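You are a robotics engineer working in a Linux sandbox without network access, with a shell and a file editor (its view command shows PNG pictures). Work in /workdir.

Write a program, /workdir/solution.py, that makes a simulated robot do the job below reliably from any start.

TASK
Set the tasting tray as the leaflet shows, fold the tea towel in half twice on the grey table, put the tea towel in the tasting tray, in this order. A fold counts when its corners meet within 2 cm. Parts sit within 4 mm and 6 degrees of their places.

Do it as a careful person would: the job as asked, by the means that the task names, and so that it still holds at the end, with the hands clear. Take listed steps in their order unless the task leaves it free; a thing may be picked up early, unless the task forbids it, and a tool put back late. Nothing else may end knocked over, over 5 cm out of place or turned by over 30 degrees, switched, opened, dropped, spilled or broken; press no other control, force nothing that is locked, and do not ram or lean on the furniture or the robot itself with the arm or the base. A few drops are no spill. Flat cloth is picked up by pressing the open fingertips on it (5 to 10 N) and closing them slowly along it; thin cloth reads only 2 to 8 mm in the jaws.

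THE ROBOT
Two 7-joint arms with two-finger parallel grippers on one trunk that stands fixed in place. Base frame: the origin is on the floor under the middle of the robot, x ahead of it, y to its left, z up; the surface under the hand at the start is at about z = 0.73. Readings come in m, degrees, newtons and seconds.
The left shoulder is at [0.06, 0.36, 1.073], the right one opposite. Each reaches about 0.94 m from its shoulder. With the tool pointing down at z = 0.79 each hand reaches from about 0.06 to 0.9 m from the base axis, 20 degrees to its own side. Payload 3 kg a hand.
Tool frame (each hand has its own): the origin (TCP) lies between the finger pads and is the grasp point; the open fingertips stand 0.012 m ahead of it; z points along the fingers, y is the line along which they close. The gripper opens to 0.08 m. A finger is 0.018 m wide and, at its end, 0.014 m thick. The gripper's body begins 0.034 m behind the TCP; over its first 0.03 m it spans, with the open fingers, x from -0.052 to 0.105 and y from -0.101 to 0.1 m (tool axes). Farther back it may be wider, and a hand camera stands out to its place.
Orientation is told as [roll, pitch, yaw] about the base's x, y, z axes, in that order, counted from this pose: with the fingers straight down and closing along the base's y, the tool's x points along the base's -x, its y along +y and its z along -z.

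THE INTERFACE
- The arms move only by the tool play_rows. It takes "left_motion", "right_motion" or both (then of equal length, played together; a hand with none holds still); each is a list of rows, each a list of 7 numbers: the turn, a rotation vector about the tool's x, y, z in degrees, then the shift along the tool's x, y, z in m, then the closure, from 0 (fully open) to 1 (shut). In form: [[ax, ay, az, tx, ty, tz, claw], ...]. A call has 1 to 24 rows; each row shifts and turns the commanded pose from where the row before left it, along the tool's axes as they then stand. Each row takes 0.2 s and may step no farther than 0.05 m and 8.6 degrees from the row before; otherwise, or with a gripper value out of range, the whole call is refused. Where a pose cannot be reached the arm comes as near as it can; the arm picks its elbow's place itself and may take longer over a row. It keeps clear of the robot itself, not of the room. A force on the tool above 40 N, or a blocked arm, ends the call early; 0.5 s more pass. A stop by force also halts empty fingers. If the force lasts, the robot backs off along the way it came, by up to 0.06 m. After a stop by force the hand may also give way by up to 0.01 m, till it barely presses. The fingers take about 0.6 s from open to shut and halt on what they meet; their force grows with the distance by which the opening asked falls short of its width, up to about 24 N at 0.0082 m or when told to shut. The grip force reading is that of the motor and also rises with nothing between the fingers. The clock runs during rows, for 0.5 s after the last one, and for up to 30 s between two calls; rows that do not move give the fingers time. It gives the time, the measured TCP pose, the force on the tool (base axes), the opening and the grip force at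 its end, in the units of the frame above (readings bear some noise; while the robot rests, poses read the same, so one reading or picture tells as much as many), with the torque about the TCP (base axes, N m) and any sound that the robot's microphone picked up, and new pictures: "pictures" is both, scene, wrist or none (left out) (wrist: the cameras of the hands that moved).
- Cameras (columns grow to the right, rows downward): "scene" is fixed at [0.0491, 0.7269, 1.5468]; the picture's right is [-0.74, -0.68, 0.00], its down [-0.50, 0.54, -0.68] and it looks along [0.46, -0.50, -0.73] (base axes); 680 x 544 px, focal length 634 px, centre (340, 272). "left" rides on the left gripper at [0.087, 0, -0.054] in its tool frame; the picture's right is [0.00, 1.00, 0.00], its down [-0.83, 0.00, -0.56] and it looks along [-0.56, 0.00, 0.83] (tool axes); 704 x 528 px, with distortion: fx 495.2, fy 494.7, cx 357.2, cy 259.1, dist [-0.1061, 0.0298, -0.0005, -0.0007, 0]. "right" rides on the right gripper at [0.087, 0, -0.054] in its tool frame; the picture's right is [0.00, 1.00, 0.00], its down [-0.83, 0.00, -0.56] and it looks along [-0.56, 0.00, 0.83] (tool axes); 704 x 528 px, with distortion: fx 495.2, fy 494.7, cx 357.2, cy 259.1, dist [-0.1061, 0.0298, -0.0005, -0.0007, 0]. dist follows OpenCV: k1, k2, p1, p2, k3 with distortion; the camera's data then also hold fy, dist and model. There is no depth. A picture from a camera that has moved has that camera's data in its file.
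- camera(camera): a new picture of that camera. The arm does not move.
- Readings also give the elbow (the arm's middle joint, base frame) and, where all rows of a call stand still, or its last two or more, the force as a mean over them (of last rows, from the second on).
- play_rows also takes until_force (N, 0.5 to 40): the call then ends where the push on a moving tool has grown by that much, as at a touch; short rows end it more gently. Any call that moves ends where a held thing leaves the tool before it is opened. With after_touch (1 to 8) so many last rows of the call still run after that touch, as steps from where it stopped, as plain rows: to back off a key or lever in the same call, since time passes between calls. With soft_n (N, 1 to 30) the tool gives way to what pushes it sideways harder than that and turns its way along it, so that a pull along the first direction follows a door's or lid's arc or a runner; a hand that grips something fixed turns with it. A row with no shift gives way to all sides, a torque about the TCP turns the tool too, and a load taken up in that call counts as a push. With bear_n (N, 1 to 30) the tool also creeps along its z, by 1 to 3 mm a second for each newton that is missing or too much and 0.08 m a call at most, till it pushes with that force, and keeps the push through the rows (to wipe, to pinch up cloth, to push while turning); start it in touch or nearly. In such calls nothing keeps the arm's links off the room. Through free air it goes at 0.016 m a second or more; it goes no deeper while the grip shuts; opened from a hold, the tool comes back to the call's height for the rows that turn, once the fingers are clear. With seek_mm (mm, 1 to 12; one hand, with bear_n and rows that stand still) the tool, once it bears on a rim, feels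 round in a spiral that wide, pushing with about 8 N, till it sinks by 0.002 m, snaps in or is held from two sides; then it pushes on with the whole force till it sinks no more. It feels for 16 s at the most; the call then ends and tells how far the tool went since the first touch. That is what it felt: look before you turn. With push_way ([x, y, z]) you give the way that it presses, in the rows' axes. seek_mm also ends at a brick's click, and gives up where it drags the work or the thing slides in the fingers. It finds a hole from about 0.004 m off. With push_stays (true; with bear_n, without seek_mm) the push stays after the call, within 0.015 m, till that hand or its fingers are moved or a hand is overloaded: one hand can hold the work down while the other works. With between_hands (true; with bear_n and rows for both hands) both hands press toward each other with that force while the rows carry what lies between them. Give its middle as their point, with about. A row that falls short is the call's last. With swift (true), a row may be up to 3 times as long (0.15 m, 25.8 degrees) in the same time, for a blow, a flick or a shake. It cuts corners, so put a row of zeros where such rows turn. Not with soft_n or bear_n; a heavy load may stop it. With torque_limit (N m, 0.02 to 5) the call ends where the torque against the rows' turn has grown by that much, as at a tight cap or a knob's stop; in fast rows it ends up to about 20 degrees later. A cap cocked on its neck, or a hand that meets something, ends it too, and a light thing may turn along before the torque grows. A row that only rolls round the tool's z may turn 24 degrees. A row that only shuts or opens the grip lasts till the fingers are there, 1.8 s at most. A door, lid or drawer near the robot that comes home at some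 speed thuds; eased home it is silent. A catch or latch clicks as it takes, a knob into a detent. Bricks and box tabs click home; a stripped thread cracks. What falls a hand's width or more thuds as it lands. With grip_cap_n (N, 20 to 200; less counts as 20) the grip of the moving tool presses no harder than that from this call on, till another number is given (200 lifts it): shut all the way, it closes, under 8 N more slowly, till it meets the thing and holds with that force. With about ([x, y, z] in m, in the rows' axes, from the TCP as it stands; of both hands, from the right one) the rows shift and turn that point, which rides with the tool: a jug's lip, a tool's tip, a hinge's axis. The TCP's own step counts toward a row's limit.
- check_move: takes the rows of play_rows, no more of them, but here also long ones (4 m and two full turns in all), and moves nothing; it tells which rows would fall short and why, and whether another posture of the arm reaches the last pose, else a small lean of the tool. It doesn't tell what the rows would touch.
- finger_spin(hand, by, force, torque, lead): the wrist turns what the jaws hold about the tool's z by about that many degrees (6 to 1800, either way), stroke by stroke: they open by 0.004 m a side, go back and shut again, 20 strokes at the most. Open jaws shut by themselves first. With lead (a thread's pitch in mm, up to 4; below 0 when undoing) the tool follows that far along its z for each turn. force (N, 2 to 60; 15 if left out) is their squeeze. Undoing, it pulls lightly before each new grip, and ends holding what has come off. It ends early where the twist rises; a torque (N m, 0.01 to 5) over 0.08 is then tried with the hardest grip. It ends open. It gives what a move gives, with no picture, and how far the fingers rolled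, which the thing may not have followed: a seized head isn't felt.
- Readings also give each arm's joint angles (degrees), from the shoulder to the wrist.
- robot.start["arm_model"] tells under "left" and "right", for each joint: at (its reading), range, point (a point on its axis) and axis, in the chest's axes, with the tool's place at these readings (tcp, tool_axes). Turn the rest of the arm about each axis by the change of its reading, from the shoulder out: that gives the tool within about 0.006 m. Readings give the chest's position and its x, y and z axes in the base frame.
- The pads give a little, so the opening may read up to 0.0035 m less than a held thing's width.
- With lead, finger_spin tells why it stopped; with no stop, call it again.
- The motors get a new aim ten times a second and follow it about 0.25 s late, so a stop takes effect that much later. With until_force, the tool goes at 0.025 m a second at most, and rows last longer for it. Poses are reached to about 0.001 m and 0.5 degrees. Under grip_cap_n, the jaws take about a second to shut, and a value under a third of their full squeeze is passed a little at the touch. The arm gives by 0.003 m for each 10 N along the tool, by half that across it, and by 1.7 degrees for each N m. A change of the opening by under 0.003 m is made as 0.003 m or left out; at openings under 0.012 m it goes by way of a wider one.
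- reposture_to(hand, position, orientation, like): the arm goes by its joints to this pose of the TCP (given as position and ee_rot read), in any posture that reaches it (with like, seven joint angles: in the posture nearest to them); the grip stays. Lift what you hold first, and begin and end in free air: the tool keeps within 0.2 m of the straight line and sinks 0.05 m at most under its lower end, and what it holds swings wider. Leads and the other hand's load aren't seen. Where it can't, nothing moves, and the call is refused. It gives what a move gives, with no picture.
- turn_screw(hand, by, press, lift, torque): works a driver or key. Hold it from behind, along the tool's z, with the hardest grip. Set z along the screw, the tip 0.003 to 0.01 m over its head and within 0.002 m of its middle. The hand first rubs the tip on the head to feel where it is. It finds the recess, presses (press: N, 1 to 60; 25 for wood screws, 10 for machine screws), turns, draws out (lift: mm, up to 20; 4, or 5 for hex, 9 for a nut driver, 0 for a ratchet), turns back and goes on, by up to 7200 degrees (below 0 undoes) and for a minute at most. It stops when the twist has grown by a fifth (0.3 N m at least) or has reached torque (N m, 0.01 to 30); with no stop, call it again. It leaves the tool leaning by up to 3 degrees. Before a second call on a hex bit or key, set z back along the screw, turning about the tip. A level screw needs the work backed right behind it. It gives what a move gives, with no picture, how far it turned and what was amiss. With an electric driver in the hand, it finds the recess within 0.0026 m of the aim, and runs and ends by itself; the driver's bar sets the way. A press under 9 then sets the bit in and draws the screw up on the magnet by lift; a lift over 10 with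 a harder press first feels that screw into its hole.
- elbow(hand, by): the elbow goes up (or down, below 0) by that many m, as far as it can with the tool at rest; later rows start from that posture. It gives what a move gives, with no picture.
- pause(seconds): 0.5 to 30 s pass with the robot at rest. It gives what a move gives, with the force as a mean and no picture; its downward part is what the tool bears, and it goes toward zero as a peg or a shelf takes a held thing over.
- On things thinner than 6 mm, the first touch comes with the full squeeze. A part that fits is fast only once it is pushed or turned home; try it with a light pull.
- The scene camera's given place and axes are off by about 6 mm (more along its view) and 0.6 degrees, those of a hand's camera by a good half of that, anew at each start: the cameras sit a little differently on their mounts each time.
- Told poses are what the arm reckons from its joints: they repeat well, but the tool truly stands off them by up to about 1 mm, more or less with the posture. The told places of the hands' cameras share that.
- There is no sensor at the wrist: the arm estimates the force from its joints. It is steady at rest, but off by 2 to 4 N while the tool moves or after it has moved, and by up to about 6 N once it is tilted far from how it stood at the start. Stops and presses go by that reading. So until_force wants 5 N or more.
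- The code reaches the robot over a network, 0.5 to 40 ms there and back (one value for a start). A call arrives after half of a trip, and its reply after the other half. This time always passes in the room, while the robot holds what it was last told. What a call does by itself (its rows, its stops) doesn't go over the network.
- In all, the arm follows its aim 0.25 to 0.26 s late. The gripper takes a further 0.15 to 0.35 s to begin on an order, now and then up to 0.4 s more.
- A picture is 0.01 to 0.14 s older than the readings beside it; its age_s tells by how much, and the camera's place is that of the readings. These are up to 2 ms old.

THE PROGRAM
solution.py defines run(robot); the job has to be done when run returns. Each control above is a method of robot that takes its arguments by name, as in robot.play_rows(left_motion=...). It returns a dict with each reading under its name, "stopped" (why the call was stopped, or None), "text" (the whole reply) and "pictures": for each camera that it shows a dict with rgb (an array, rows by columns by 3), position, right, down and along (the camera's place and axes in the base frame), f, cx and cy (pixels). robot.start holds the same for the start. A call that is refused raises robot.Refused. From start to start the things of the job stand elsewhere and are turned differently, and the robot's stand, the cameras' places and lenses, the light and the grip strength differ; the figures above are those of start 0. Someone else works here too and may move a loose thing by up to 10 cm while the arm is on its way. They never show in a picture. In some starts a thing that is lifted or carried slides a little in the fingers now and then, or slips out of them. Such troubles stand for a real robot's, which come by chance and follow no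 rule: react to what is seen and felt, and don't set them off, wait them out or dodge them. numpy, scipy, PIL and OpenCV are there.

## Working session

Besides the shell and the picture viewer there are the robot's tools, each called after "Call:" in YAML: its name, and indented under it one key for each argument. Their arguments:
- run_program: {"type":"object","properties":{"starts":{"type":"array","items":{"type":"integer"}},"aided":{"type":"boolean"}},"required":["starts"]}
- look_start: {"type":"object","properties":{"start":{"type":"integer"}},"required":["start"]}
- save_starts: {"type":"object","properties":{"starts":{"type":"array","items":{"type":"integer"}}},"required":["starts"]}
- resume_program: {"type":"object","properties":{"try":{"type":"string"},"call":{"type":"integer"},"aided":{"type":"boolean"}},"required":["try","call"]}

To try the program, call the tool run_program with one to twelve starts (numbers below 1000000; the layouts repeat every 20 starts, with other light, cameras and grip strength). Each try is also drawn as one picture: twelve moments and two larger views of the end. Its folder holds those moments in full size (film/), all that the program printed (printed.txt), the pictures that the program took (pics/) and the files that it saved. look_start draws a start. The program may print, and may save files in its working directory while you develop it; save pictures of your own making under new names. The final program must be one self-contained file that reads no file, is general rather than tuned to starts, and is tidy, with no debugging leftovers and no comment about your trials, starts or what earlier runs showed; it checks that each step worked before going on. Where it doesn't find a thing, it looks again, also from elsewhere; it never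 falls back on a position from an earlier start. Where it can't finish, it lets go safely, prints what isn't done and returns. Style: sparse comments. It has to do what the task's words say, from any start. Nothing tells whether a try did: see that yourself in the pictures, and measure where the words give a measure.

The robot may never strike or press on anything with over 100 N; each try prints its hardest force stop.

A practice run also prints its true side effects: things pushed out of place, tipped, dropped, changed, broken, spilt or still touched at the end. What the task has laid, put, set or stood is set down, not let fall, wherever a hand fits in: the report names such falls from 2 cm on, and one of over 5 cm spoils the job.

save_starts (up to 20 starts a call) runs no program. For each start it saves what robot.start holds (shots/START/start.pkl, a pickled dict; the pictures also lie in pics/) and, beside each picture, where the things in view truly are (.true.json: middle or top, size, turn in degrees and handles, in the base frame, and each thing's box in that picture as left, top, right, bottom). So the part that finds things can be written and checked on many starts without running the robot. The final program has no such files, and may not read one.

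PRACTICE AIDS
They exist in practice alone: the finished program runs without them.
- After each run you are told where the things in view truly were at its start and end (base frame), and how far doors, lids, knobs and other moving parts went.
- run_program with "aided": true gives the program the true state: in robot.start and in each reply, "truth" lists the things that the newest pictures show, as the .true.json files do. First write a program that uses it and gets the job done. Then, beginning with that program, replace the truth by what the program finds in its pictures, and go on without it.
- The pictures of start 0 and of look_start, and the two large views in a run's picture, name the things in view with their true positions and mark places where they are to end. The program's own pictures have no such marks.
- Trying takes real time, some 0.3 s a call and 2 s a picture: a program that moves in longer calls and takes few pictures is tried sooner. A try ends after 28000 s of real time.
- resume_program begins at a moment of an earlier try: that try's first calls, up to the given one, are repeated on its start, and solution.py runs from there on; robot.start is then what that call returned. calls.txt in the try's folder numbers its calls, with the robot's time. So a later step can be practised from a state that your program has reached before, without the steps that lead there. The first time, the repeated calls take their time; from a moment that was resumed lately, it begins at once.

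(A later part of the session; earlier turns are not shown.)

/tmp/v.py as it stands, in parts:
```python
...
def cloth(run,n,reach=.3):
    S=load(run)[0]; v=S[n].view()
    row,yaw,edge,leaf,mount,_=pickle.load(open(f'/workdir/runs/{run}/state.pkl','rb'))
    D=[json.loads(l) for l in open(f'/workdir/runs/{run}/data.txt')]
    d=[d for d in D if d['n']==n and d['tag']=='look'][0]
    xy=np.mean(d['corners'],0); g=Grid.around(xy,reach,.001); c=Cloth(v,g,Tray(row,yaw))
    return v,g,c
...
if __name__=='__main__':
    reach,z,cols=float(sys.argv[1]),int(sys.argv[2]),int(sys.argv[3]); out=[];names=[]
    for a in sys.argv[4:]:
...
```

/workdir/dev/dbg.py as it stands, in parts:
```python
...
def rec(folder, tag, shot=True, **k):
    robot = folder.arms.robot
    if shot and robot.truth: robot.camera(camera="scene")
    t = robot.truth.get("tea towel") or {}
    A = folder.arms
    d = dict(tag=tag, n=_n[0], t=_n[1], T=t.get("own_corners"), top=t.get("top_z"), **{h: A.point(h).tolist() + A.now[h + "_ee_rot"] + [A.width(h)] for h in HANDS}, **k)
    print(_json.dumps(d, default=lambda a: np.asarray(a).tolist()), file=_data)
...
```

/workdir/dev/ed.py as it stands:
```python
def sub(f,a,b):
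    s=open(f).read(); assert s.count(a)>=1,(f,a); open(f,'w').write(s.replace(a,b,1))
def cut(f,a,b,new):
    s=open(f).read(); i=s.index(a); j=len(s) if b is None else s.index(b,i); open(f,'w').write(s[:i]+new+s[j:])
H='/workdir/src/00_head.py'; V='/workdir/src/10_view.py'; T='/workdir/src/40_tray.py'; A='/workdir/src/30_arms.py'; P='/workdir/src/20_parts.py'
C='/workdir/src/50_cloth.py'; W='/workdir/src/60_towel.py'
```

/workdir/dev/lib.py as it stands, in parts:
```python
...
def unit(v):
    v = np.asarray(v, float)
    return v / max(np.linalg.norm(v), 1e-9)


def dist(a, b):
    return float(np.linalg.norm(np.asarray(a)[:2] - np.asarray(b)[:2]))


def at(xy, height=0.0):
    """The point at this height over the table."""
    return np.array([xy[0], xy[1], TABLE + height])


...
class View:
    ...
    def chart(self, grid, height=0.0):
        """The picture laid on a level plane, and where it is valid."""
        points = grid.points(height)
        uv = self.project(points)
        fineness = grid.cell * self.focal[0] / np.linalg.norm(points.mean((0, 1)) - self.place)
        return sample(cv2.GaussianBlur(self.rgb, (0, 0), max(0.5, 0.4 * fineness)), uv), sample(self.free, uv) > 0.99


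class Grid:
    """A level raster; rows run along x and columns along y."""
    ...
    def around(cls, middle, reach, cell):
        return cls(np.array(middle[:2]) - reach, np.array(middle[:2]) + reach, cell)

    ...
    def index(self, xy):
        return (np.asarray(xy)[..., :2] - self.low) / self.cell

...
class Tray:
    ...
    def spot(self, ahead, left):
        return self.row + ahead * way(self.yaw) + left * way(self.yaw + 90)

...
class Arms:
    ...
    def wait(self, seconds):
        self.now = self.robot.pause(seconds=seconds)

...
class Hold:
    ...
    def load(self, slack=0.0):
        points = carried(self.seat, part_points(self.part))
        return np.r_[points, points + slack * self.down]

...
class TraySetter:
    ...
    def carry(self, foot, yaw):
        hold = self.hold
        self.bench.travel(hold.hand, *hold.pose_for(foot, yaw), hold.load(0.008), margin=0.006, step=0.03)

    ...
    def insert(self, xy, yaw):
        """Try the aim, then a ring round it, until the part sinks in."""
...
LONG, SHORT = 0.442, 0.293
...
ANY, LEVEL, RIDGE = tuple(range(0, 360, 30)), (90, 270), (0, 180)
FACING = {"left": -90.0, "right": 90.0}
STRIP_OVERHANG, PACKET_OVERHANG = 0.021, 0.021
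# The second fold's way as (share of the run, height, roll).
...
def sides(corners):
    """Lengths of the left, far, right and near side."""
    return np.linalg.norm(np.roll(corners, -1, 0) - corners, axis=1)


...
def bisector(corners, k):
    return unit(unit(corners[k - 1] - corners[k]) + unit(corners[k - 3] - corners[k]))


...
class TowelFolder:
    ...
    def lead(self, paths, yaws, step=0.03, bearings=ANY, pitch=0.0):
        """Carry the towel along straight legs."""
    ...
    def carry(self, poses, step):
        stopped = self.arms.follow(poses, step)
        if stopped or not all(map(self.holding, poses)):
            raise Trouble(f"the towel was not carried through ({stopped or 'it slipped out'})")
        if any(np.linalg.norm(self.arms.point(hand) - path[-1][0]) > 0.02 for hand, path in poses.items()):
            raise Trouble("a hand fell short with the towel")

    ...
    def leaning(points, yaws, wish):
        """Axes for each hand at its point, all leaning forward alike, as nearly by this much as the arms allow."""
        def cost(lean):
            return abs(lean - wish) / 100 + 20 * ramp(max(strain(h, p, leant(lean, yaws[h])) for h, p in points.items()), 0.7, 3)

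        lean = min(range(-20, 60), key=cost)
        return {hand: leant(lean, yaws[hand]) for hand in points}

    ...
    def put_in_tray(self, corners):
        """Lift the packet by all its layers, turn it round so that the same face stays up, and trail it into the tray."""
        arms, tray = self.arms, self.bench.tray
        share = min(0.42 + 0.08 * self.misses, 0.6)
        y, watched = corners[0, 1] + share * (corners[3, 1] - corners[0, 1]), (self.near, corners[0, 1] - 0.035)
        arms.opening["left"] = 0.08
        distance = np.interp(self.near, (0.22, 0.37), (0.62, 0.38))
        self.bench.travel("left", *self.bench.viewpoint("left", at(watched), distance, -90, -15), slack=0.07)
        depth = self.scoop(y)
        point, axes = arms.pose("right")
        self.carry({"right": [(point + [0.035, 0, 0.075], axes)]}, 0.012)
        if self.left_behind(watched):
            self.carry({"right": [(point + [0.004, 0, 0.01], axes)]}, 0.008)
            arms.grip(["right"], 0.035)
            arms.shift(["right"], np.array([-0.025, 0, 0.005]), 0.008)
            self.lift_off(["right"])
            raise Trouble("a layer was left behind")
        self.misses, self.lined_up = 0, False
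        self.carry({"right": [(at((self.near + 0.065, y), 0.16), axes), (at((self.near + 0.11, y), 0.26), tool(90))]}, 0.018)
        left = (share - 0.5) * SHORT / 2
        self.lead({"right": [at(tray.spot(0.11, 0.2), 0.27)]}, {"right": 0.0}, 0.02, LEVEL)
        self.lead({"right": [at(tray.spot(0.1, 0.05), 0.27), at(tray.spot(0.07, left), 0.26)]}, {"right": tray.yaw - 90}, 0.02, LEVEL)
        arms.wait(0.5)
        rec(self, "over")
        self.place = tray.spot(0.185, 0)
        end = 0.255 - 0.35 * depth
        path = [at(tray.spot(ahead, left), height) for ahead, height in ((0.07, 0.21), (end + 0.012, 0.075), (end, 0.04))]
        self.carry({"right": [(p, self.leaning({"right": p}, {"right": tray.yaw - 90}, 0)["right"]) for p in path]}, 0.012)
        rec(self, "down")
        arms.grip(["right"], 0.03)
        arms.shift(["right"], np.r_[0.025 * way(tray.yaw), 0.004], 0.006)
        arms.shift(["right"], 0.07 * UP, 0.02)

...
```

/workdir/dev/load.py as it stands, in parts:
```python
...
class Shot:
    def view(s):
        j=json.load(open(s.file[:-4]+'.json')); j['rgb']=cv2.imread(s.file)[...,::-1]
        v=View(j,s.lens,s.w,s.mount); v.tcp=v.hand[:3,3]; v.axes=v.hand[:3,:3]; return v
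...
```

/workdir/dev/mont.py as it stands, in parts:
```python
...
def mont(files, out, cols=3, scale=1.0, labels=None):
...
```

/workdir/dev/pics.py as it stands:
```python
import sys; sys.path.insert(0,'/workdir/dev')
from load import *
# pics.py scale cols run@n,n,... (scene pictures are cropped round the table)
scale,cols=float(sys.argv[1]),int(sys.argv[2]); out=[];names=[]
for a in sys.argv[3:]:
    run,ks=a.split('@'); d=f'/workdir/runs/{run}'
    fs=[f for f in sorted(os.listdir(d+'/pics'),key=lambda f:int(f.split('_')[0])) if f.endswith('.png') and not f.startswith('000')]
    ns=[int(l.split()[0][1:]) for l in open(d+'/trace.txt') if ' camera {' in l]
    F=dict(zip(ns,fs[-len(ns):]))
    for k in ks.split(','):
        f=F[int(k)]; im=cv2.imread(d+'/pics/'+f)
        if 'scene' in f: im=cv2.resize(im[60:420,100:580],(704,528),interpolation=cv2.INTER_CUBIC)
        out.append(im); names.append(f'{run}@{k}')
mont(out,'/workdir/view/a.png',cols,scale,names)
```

View /workdir/view/a.png

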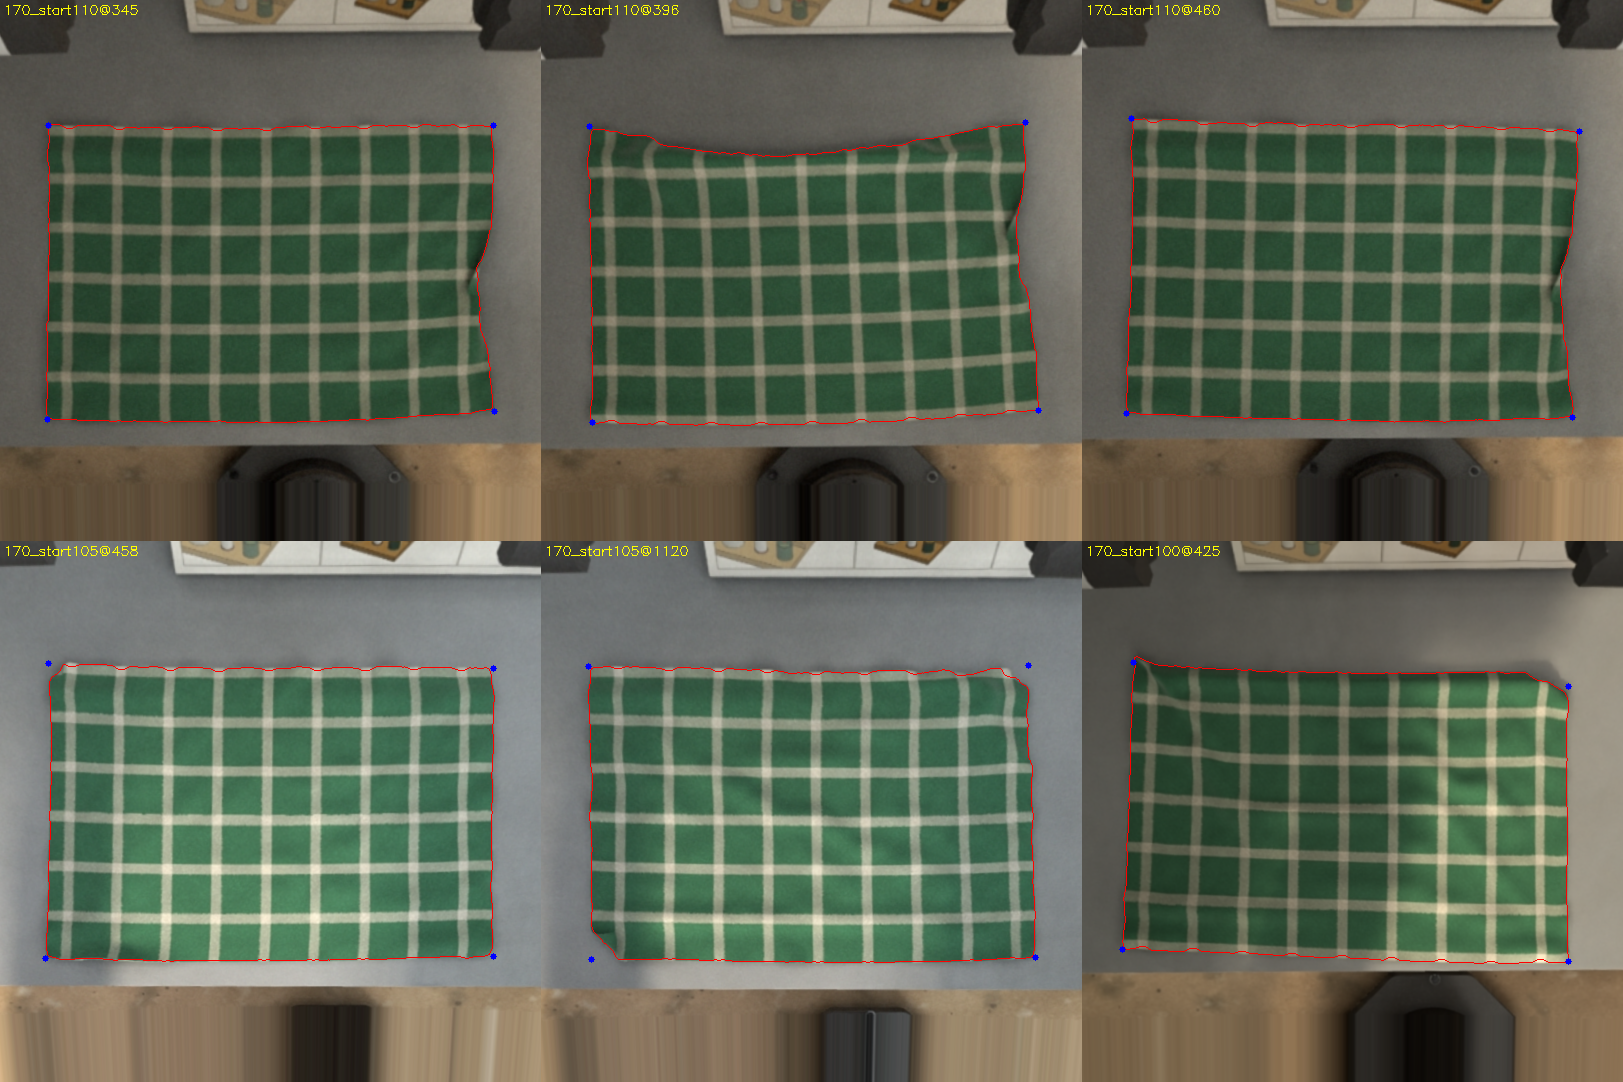

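```bash
cd /workdir; python3 /tmp/v.py .135 1 7 170_start101@787 170_start107@845 170_start109@669 170_start111@558 170_start105@839 170_start100@613 170_start103@424 170_start101@812 170_start107@870 170_start109@694 170_start111@583 170_start105@863 170_start100@637 170_start103@448 >/dev/null; sed -i 's/^    reach,z,cols/    reach,z,cols/' /tmp/v.py;  python3 /tmp/v.py .135 2 4 170_start101@787 170_start107@845 170_start109@669 170_start111@558  170_start101@812 170_start107@870 170_start109@694 170_start111@583 170_start105@839,863 170_start100@613,637
```

```text
170_start101 787 [229.7 152.4 218.5 148.5] 6.1950371048606545
170_start107 845 [230.7 154.1 226.1 149.5] 7.979139190556913
170_start109 669 [226.7 155.3 222.2 148.1] 6.107916843127916
170_start111 558 [222.2 155.4 223.2 148. ] 4.298544530445021
170_start101 812 [220.5 152.6 210.7 153.6] 16.56695211260967
170_start107 870 [219.4 152.1 226.2 153.1] 19.090997455012797
170_start109 694 [210.5 142.  234.5 152.7] 9.333454775406615
170_start111 583 [220.5 145.  231.7 155.8] 13.443156939968553
170_start105 839 [225.1 153.7 223.5 144.6] 7.377751358609453
170_start105 863 [227.6 154.1 232.4 145.2] 10.40512774114583
170_start100 613 [216.  145.6 213.  156.2] 10.030050305991079
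170_start100 637 [222.  154.4 230.2 146.5] 18.662243707723846
```

View /workdir/view/a.png

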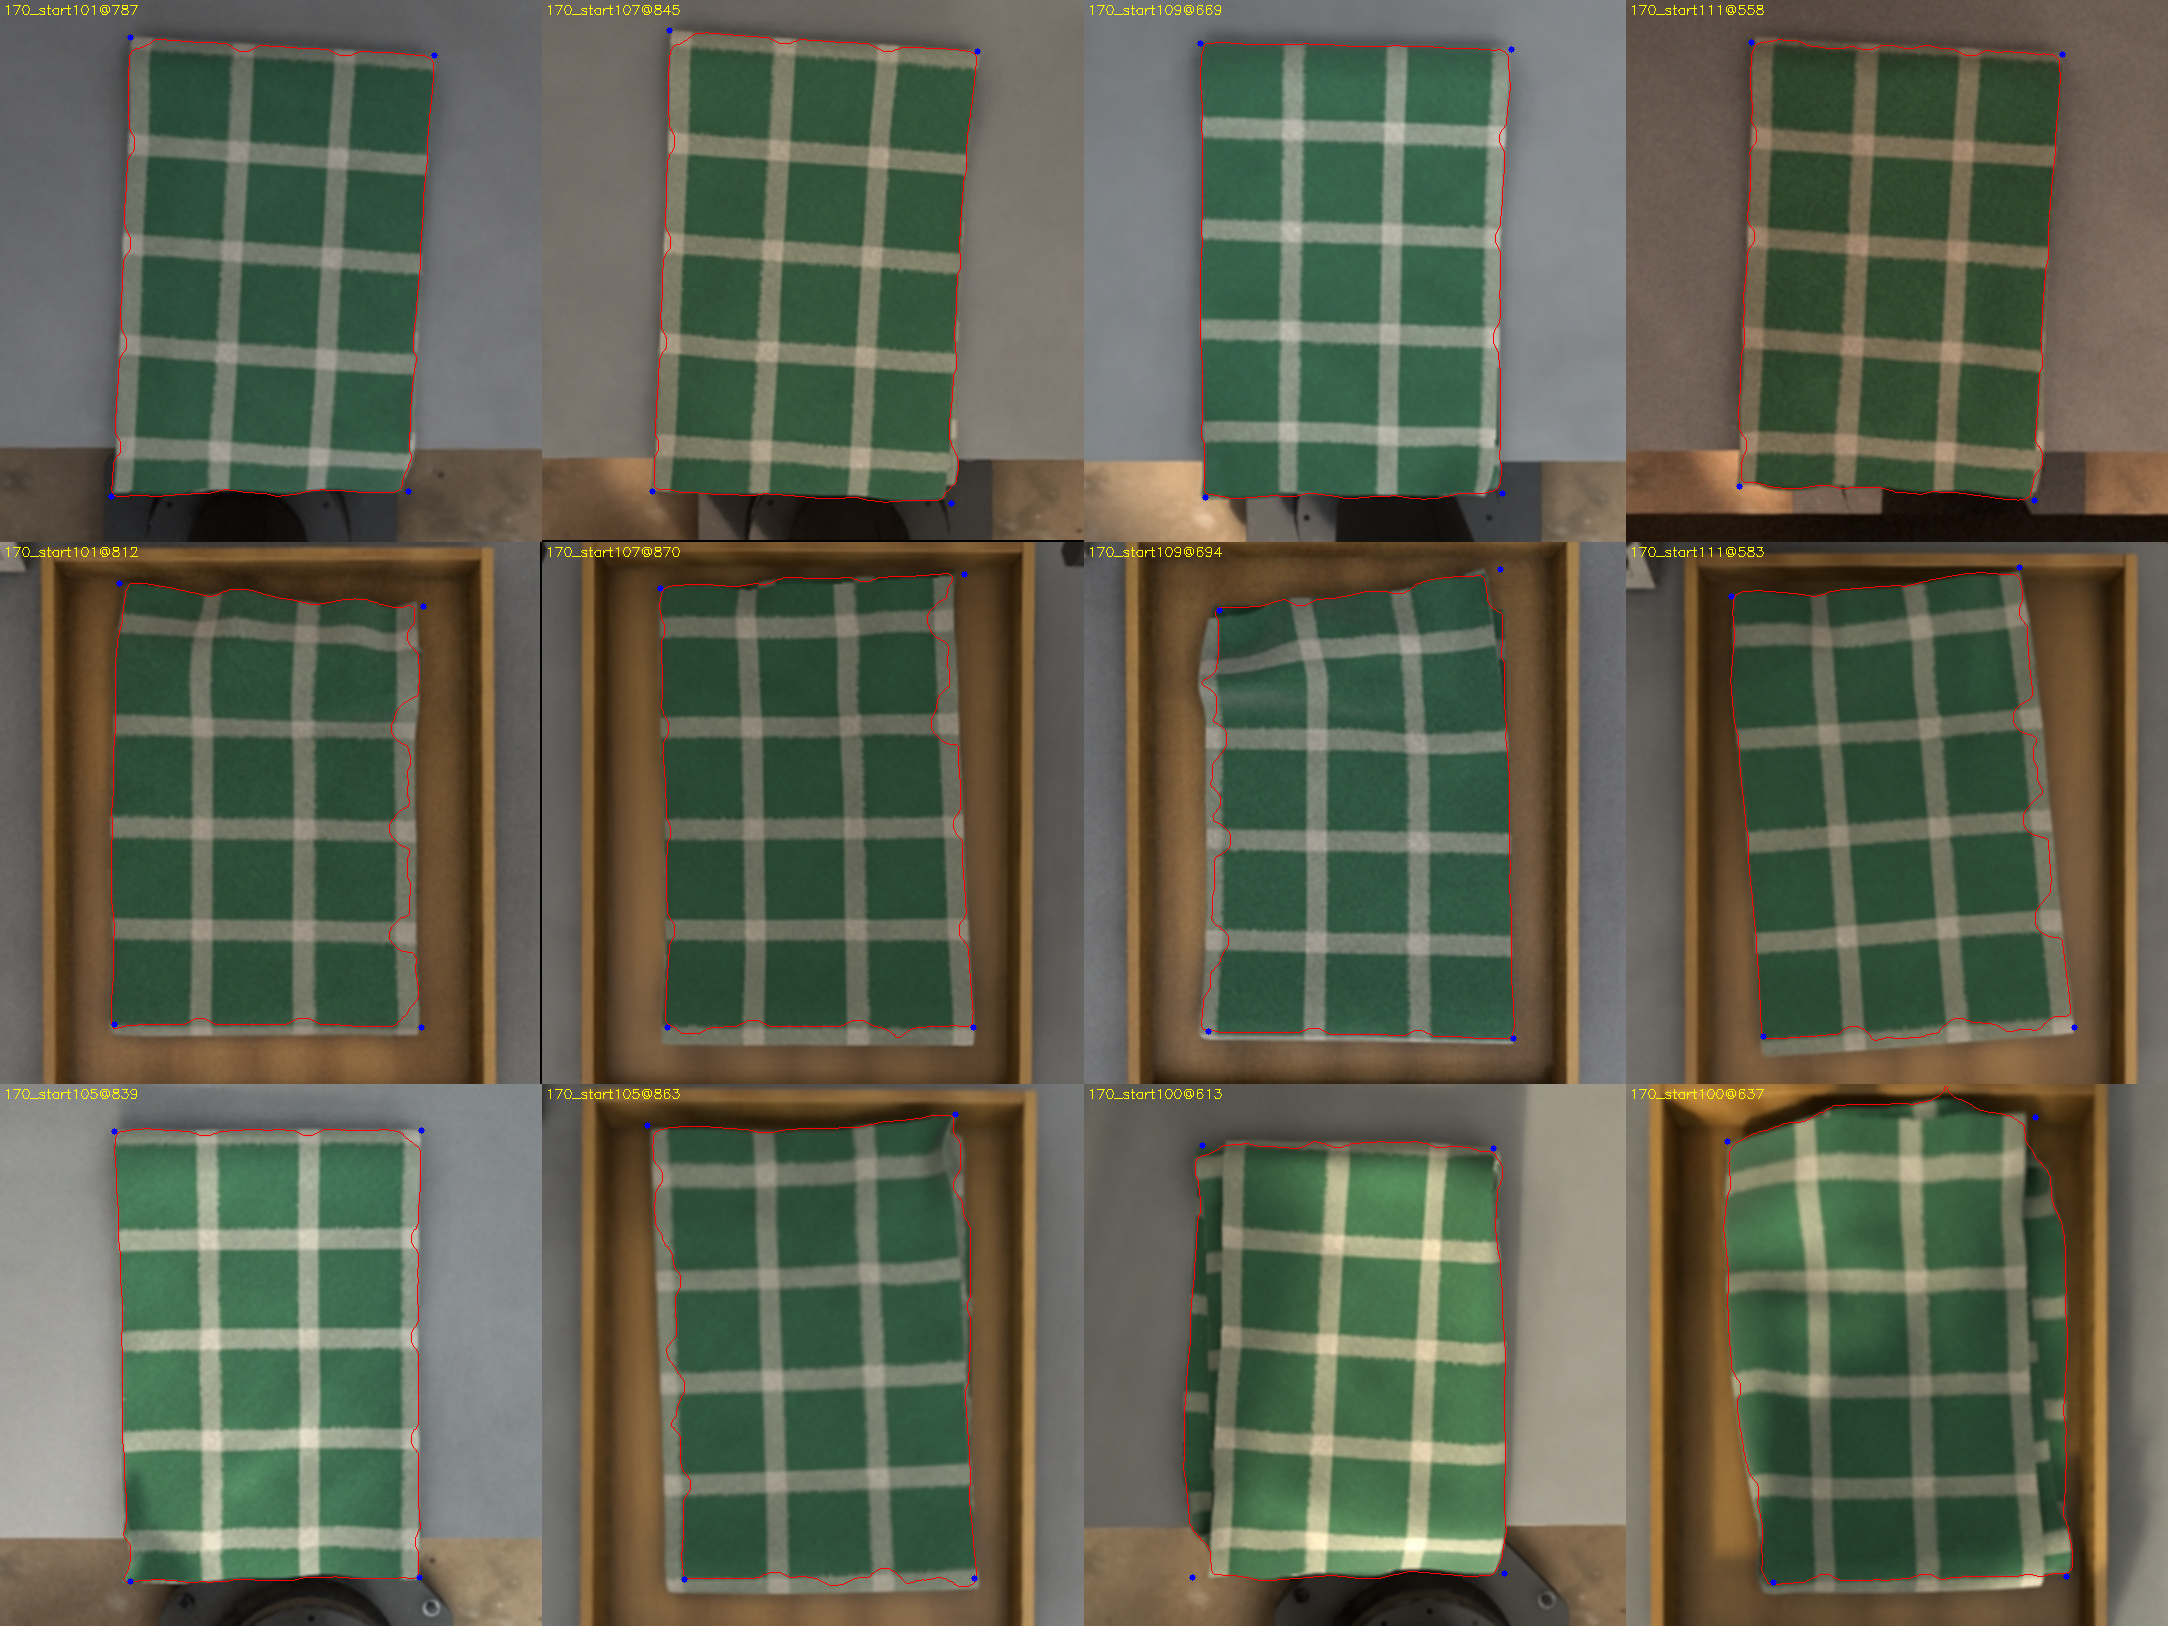

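```bash
cd /workdir; cat > /tmp/h.py <<'EOF'
import json,glob,sys,numpy as np
np.set_printoptions(suppress=True,linewidth=220)
for r in sorted(sum((glob.glob(f'runs/{k}_start*') for k in sys.argv[1:]),[])):
    D=[json.loads(l) for l in open(r+'/data.txt')]
    ks=[i for i,d in enumerate(D) if d['tag']=='behind']
    if not ks: continue
    k=ks[-1]; print(r)
    order=None
    for d in D[k-1:k+4]:
        if not d['T']: continue
        T=np.array(d['T'])*1e3
        if order is None: order=np.argsort(T[:,2]); 
        ref=np.array(d['right'][:3])*1e3 if d['tag']!='look' else np.r_[T[:,:2].mean(0),730]
        print('  %-7s'%d['tag'],str((T[order]-ref).round().astype(int).tolist()).replace(' ',''),'w%.1f'%(d['right'][6]*1e3),np.round(d['right'][3:6]), 'h%.0f'%(d['right'][2]*1e3-730))
EOF
python3 /tmp/h.py 169
```

```text
runs/169_start60
  look    [[1,5,1],[3,1,3],[-4,-3,8],[1,-2,24]] w80.0 [0. 0. 0.] h369
  behind  [[-24,54,-13],[-14,54,-5],[-12,56,7],[8,55,18]] w3.9 [-15.   0.  90.] h92
  over    [[8,-62,-3],[5,-58,1],[-6,-58,10],[-36,-34,3]] w4.0 [  0.   0. -91.] h260
  down    [[30,-31,-20],[8,-59,-5],[1,-60,8],[-17,-51,16]] w4.0 [  0.  -0. -91.] h39
  look    [[6,20,7],[-1,-7,7],[-1,-7,9],[-3,-7,26]] w79.6 [ 0. 15. -0.] h456
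runs/169_start62
  look    [[-4,6,-10],[1,-9,-1],[-3,4,15],[7,0,28]] w80.0 [ 0. -0.  0.] h370
  behind  [[-30,46,-5],[-18,39,-10],[-16,58,5],[-1,58,8]] w4.3 [-15.  -0.  90.] h93
  over    [[33,-35,10],[26,-34,-3],[18,-55,11],[-8,-56,7]] w4.2 [ -0.  -0. -91.] h261
  down    [[23,-53,-3],[13,-44,-7],[5,-59,11],[-5,-54,15]] w4.2 [  0.   0. -90.] h39
  look    [[9,0,7],[-2,8,9],[0,-6,24],[-8,-2,35]] w80.0 [-0. 20.  0.] h464
runs/169_start67
  look    [[0,1,0],[-2,0,1],[2,-2,13],[1,0,16]] w80.1 [ 0. -0.  0.] h369
  behind  [[-21,51,-10],[-18,53,2],[6,54,13],[8,56,17]] w4.2 [-15.   0.  90.] h92
  over    [[10,-58,-1],[-5,-58,8],[-24,-48,8],[-25,-46,15]] w4.2 [  0.  -0. -90.] h260
  down    [[16,-60,-5],[8,-54,10],[-13,-55,9],[-13,-53,15]] w4.2 [  0.   0. -90.] h39
  look    [[-2,-4,7],[6,-1,10],[0,3,23],[-4,2,23]] w80.1 [ 0. 25. -0.] h468
runs/169_start69
  look    [[-1,3,-5],[-1,1,5],[-1,-2,7],[2,-1,14]] w80.0 [ 0. -0.  0.] h368
  behind  [[-29,39,-22],[-20,55,4],[-16,56,8],[-9,54,15]] w6.2 [-15.  -0.  90.] h92
  over    [[34,-42,-3],[11,-60,11],[2,-58,15],[-6,-53,18]] w5.9 [ -0.  -0. -90.] h260
  down    [[30,-47,-8],[12,-60,10],[10,-55,16],[2,-53,19]] w5.9 [ -0.   0. -89.] h40
  look    [[4,0,7],[0,-4,16],[-2,-1,16],[-4,4,25]] w80.0 [ 0. 25.  0.] h469
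runs/169_start71
  look    [[-3,0,-2],[1,-3,1],[0,1,10],[1,2,20]] w80.0 [ 0.  0. -0.] h369
  behind  [[-29,36,-9],[-29,37,-2],[-31,45,7],[-23,51,25]] w7.7 [-15.  -0.  90.] h93
  over    [[25,-43,-6],[25,-42,2],[17,-52,17],[2,-53,30]] w5.4 [ -0.   0. -90.] h260
  down    [[29,-36,-4],[24,-43,1],[16,-52,20],[6,-53,31]] w5.4 [  0.  -0. -90.] h41
  look    [[0,4,10],[1,5,11],[1,-3,17],[-2,-5,32]] w80.0 [-0. 30.  0.] h249
runs/169_start73
  look    [[0,-2,-1],[2,3,-1],[-1,-4,4],[-1,4,12]] w79.7 [ 0. -0. -0.] h370
  behind  [[-18,57,7],[-25,50,-2],[-14,58,10],[-2,65,18]] w4.3 [-15.  -0.  90.] h92
  over    [[16,-56,11],[22,-50,7],[8,-58,14],[-6,-63,18]] w4.3 [ -0.  -0. -89.] h259
  down    [[18,-56,10],[26,-50,0],[8,-59,12],[-8,-62,18]] w4.3 [  0.   0. -89.] h40
  look    [[2,3,8],[0,0,7],[0,2,10],[-2,-5,19]] w79.9 [-0. 25.  0.] h251
runs/169_start76
  look    [[2,-6,1],[2,0,4],[-1,2,12],[-3,4,16]] w80.0 [-0.  0.  0.] h371
  behind  [[-32,26,-27],[-22,56,-6],[-15,64,10],[-6,68,16]] w4.0 [-15.   0.  90.] h92
  over    [[39,-17,-14],[22,-56,0],[8,-63,13],[-45,-14,2]] w4.0 [ -0.   0. -90.] h260
  down    [[3,-32,-34],[13,-60,-2],[2,-64,15],[-40,-49,1]] w4.0 [  0.   0. -90.] h41
  look    [[-24,26,7],[0,-6,7],[11,-9,15],[12,-10,19]] w80.0 [-0. 10.  0.] h242
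runs/169_start78
  look    [[-2,1,-4],[3,-2,4],[-1,1,4],[1,1,18]] w80.0 [-0.  0.  0.] h370
  behind  [[-22,52,-5],[-14,51,-3],[-25,53,7],[-9,57,21]] w3.8 [-15.  -0.  90.] h92
  over    [[2,-59,-1],[0,-53,-1],[8,-57,11],[-26,-47,19]] w3.8 [  0.   0. -92.] h260
  down    [[26,-48,-8],[19,-46,-5],[23,-48,9],[5,-53,22]] w3.8 [ -0.  -0. -91.] h39
  look    [[0,4,8],[-2,6,14],[2,-3,9],[-2,-7,23]] w80.0 [ 0. 30.  0.] h250
```

```bash
cd /workdir; grep -n "camera {" runs/169_start60/trace.txt | tail -9 | cut -c1-60; grep -n "camera {" runs/169_start76/trace.txt | tail -9| cut -c1-60; for s in 101 109 111 107; do grep "camera {" runs/170_start$s/trace.txt | tail -4 | tr '\n' ' '; echo; done; cat dev/xb.py; cat xb
```

```text
558:#558 910.6 camera {'camera': 'right'} 
567:#567 933.4 camera {'camera': 'left'} 
579:#579 955.7 camera {'camera': 'left'} 
580:#580 955.7 camera {'camera': 'scene'} 
585:#585 968.5 camera {'camera': 'scene'} 
588:#588 974.7 camera {'camera': 'scene'} 
594:#594 985.3 camera {'camera': 'right'} 
596:#596 987.4 camera {'camera': 'right'} 
599:#599 989.7 camera {'camera': 'right'} 
498:#498 795.8 camera {'camera': 'right'} 
507:#507 816.3 camera {'camera': 'left'} 
517:#517 835.0 camera {'camera': 'left'} 
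529:#529 855.1 camera {'camera': 'left'} 
530:#530 855.1 camera {'camera': 'scene'} 
535:#535 867.6 camera {'camera': 'scene'} 
538:#538 874.0 camera {'camera': 'scene'} 
544:#544 884.3 camera {'camera': 'right'} 
547:#547 887.1 camera {'camera': 'right'} 
#787 1434.7 camera {'camera': 'left'}  #800 1459.7 camera {'camera': 'left'}  #812 1490.4 camera {'camera': 'right'}  #815 1494.2 camera {'camera': 'right'}  
#669 1117.2 camera {'camera': 'left'}  #682 1137.9 camera {'camera': 'left'}  #694 1166.1 camera {'camera': 'right'}  #697 1169.1 camera {'camera': 'right'}  
#558 975.5 camera {'camera': 'left'}  #571 999.8 camera {'camera': 'left'}  #583 1030.3 camera {'camera': 'right'}  #586 1033.2 camera {'camera': 'right'}  
#845 1518.5 camera {'camera': 'left'}  #858 1543.6 camera {'camera': 'left'}  #870 1573.1 camera {'camera': 'right'}  #873 1576.1 camera {'camera': 'right'}  
def run(robot):
    b = restore(robot, RUN)
    f = TowelFolder(b); A = b.arms
    f.place, f.folds, f.lined_up, f.length = b.tray.spot(0.17, 0.24), 2, True, .23
    def go(n):
        for _ in range(n):
            try:
                if f.step(): return note("DONE")
            except Trouble as t:
                note("TROUBLE", t); f.recover()
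    exec(DO, globals(), locals())
#!/bin/bash
cd /workdir; printf "CHECK=True; FILM=True; BUDGET=1e5; CHOICES={}\nRUN='%s'\nDO='''%s'''\n" "${2:-125_start17}" "$1" > /tmp/cfg.py; ./mk dev/dbg.py dev/states.py dev/xb.py /tmp/cfg.py
```

```bash
cd /workdir; cat > /tmp/e.py <<'EOF'
import sys; sys.path.insert(0,'dev')
from ed import *
sub(W,'''        share = min(0.42 + 0.08 * self.misses, 0.6)
''','''        share = SHARE + 0.05 * self.misses
''')
cut(W,'''        left = (share - 0.5) * SHORT / 2
''','''        rec(self, "down")''','''        # It hangs askew, its middle under the fingers, and is trailed in along that line.
        slant = np.array([0.097, (share - 0.5) * SHORT / 2])
        end, hang = np.array([0.252 - 0.35 * depth, slant[1]]), np.abs(unit(slant)) @ [0.207, (1 - share) * SHORT / 2]
        start = tray.spot(*(end - (hang - 0.032) * unit(slant)))
        self.lead({"right": [at(tray.spot(0.11, 0.2), hang + 0.06)]}, {"right": 0.0}, 0.02, LEVEL)
        self.lead({"right": [at(tray.spot(0.1, 0.08), hang + 0.06), at(start, hang + 0.05)]}, {"right": tray.yaw - 90}, 0.02, LEVEL)
        arms.wait(0.5)
        rec(self, "over")
        self.place = tray.spot(0.185, 0)
        path = at(start, hang), at(tray.spot(*end), 0.04)
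        self.carry({"right": [(p, self.leaning({"right": p}, {"right": tray.yaw - 90}, 0)["right"]) for p in path]}, 0.012)
''')
sub(W,'0.021, 0.021','0.021, 0.019')
EOF
python3 /tmp/e.py; sed -i 's/CHECK=True; FILM=True;/SHARE=${3:-.2};/; s/^cd \/workdir; printf "/cd \/workdir; printf "/' xb; cat xb; ./xb 'go(5)' 125_start17 .2
```

```text
#!/bin/bash
cd /workdir; printf "SHARE=${3:-.2}; BUDGET=1e5; CHOICES={}\nRUN='%s'\nDO='''%s'''\n" "${2:-125_start17}" "$1" > /tmp/cfg.py; ./mk dev/dbg.py dev/states.py dev/xb.py /tmp/cfg.py
```

Call:
resume_program:
  try: "132_start17"
  call: 406
  aided: true

```text
start 17: the program ran to its end; ended at 678 s after 43 calls; force stops 0; side effects: none; picture: runs/171_start17/film.png
truly, at the start (base frame, m): tasting cup middle [0.728, -0.27, 0.763], turned 113.0 degrees; infuser basket middle [0.469, -0.266, 0.757], turned -10.0 degrees; cup lid middle [0.725, -0.087, 0.743], turned -25.0 degrees; sand timer middle [0.573, -0.185, 0.772], turned -70.0 degrees; leaf caddy middle [0.747, -0.176, 0.753], turned 86.0 degrees; caddy lid middle [0.641, -0.157, 0.742], turned 106.0 degrees; tea towel middle [0.658, 0.12, 0.751], its own corners [[0.522, 0.078, 0.731], [0.619, 0.044, 0.731], [0.758, 0.236, 0.731], [0.691, 0.115, 0.773]], 19% lying open; grey table top [0.73, -0.135, 0.73], turned -90.0 degrees; tasting tray top [0.693, -0.465, 0.736], turned -90.0 degrees; tasting tray middle [0.645, -0.465, 0.744], turned -90.0 degrees
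truly, at the end (base frame, m): tasting cup middle [0.508, -0.399, 0.769], turned 113.0 degrees; infuser basket middle [0.508, -0.398, 0.787], turned -10.0 degrees; cup lid middle [0.508, -0.398, 0.821], turned 6.0 degrees; sand timer middle [0.508, -0.472, 0.778], turned -150.0 degrees; leaf caddy middle [0.509, -0.537, 0.759], turned 37.0 degrees; caddy lid middle [0.51, -0.537, 0.787], turned 174.0 degrees; tea towel middle [0.691, -0.466, 0.742], its own corners [[0.793, -0.542, 0.743], [0.792, -0.54, 0.742], [0.798, -0.536, 0.739], [0.799, -0.538, 0.737]], 25% lying open; grey table top [0.73, -0.135, 0.73], turned -90.0 degrees; tasting tray top [0.693, -0.465, 0.736], turned -90.0 degrees; tasting tray middle [0.645, -0.465, 0.744], turned -90.0 degrees
```

```bash
cd /workdir; python3 /tmp/h.py 171; grep "LOOK\|TROUB" runs/171_start17/log.txt | cut -c1-200; ns=$(grep "camera {" runs/171_start17/trace.txt | tail -5 | cut -d' ' -f1 | tr -d '#' | paste -sd,); python3 dev/pics.py .7 3 171_start17@$ns; grep -l "put_in\|scoop" runs/16[2-8]*/log.txt; for r in 162 163 164 165 166 167 168; do ls -d runs/${r}_*; done
```

```text
runs/171_start17
  look    [[1,0,-5],[-3,-4,0],[2,0,6],[-1,4,7]] w79.9 [-0.  0.  0.] h371
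  behind  [[-12,23,9],[-5,20,15],[-2,24,15],[0,29,20]] w4.3 [-15.   0.  90.] h92
  over    [[8,-26,12],[1,-20,16],[-1,-24,16],[-3,-26,19]] w4.3 [  0.   0. -90.] h288
  down    [[8,-26,12],[0,-20,17],[-2,-24,17],[-4,-27,20]] w4.3 [  0.   0. -90.] h40
  look    [[4,1,7],[2,3,9],[-4,-1,12],[-2,-3,13]] w79.9 [ 0. 15. -0.] h455
   3  604 #4 LOOK 2 s0t0 area 0.0352 True [232. 158. 228. 151.] [275. 279.] rag 10 T[[575,-151,8],[578,-154,6],[573,-159,4],[575,-154,1]] o0.26 S9/8
  23  626 #14 LOOK 2 s0t0 area 0.0338 True [225. 155. 223. 151.] [270. 272.] rag 7 T[[398,-17,7],[401,-21,6],[396,-25,0],[400,-21,-5]] o0.27 S13/8
  99  678 #43 LOOK 2 s0t0 area 0.0338 True [227. 141. 226. 153.] [272. 269.] rag 8 T[[793,-542,13],[792,-540,12],[798,-536,9],[799,-538,7]] o0.25 S9/8
runs/167_start17/log.txt
runs/168_start17/log.txt
runs/162_start17
runs/163_start17
runs/164_start17
runs/165_start17
runs/166_start17
runs/167_start17
runs/168_start17
```

View /workdir/view/a.png

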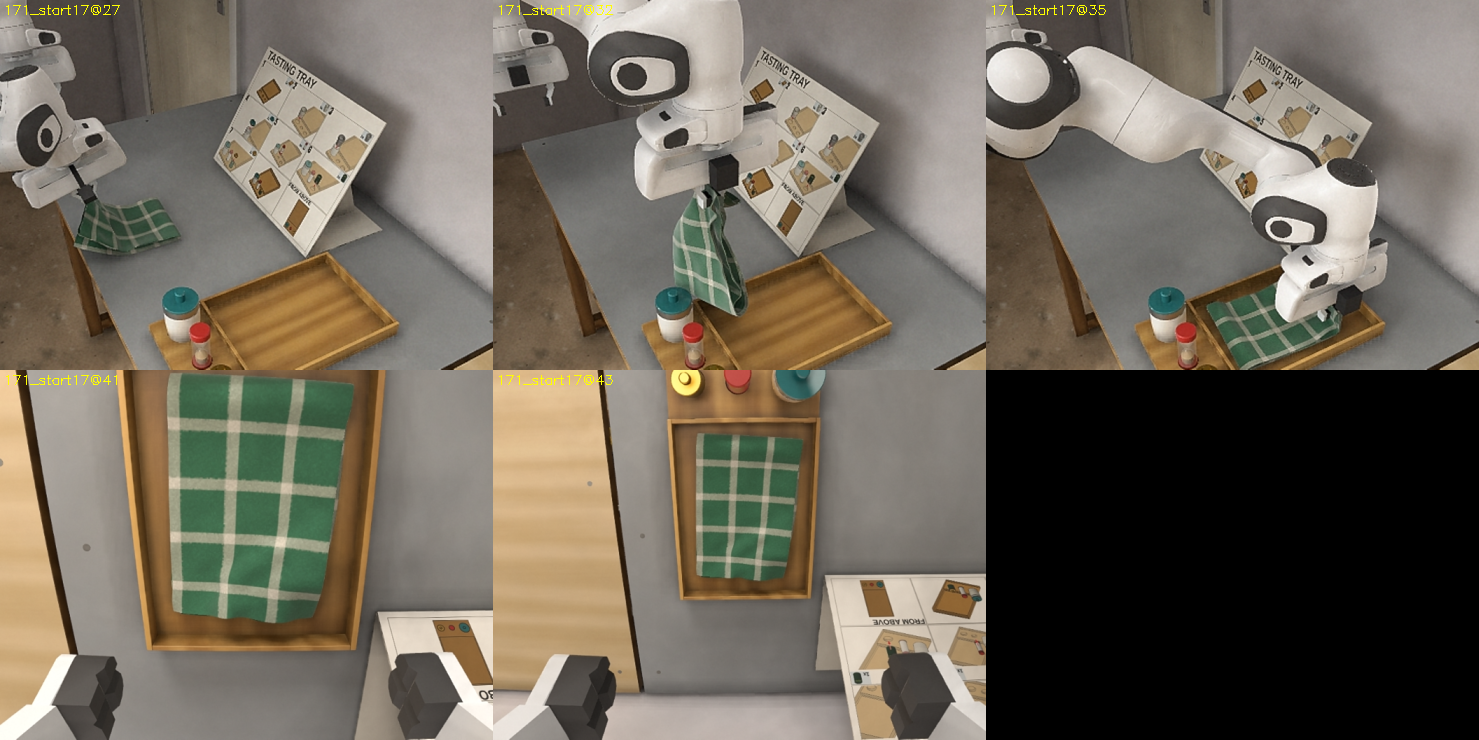

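```bash
cd /workdir; cat > /tmp/c.py <<'EOF'
import sys; sys.path.insert(0,'/tmp')
from v import *
out=[];names=[]
for run in sys.argv[1:]:
    D=[json.loads(l) for l in open(f'/workdir/runs/{run}/data.txt')]
    S=load(run)[0]
    k=max(i for i,d in enumerate(D) if d['tag']=='held')
    L=[d for d in D[:k] if d['tag']=='look'][-1:]+[d for d in D[k:] if d['tag']=='look' and d['folds']==1][:1]+[d for d in D[k:] if d['tag']=='look' and d['folds']==2][:1]
    for d,ks in zip(L,([0,1,2,3],[0,3],[3])):
        v=S[d['n']].view(); c=np.array(d['corners'])
        print(run,d['n'],sides(c)*1e3,round(d['rag']*1e3), None if not d['T'] else [int(round(p[2]*1e3-730)) for p in [min(d['T'],key=lambda t:dist(t,q)) for q in c]])
        for j in ks:
            g=Grid.around(c[j]+.015*bisector(c,j),.04,.0003)
            im=np.ascontiguousarray(v.chart(g,.003)[0][...,::-1].clip(0,255).astype(np.uint8))
            cv2.circle(im,tuple(g.index(c[j])[::-1].astype(int).tolist()),2,(0,0,255),-1)
            out.append(im[::-1,::-1].copy()); names.append(f'{run[-3:]} f{d["folds"]} c{j}')
mont(out,'/workdir/view/a.png',7,1,names)
EOF
python3 /tmp/c.py 170_start107 170_start111 170_start106 170_start101 169_start62 169_start89
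```

```text
170_start107 793 [292.1 440.8 292.  447.2] 9 None
170_start107 813 [141.5 444.  148.  449.6] 7 None
170_start107 833 [153.5 225.7 149.6 229.6] 7 None
170_start111 505 [295.4 443.8 288.3 443.6] 8 None
170_start111 525 [145.8 449.5 146.5 451.7] 8 None
170_start111 546 [155.1 222.9 152.8 221.8] 5 None
170_start106 482 [290.7 442.5 293.  445.5] 7 None
170_start106 502 [147.4 449.7 145.5 448. ] 5 None
170_start106 523 [153.9 227.3 149.6 226.4] 9 None
170_start101 733 [292.3 441.1 294.1 448.2] 10 None
170_start101 754 [142.8 444.3 147.9 450.4] 6 None
170_start101 774 [152.6 223.5 148.  228.3] 6 None
169_start62 560 [295.9 440.9 289.1 447.4] 8 [1, 17, 4, 1]
169_start62 583 [146.1 449.8 147.9 449.5] 5 [1, 3, 3, 1]
169_start62 604 [154.5 222.3 148.1 222.9] 4 [30, 30, 2, 1]
169_start89 545 [290.6 439.5 289.1 448.9] 8 [11, 8, 5, 12]
169_start89 569 [146.2 448.  146.6 451.4] 8 [1, 17, 14, 1]
169_start89 590 [155.7 223.  146.5 216.2] 3 [28, 28, 7, 1]
```

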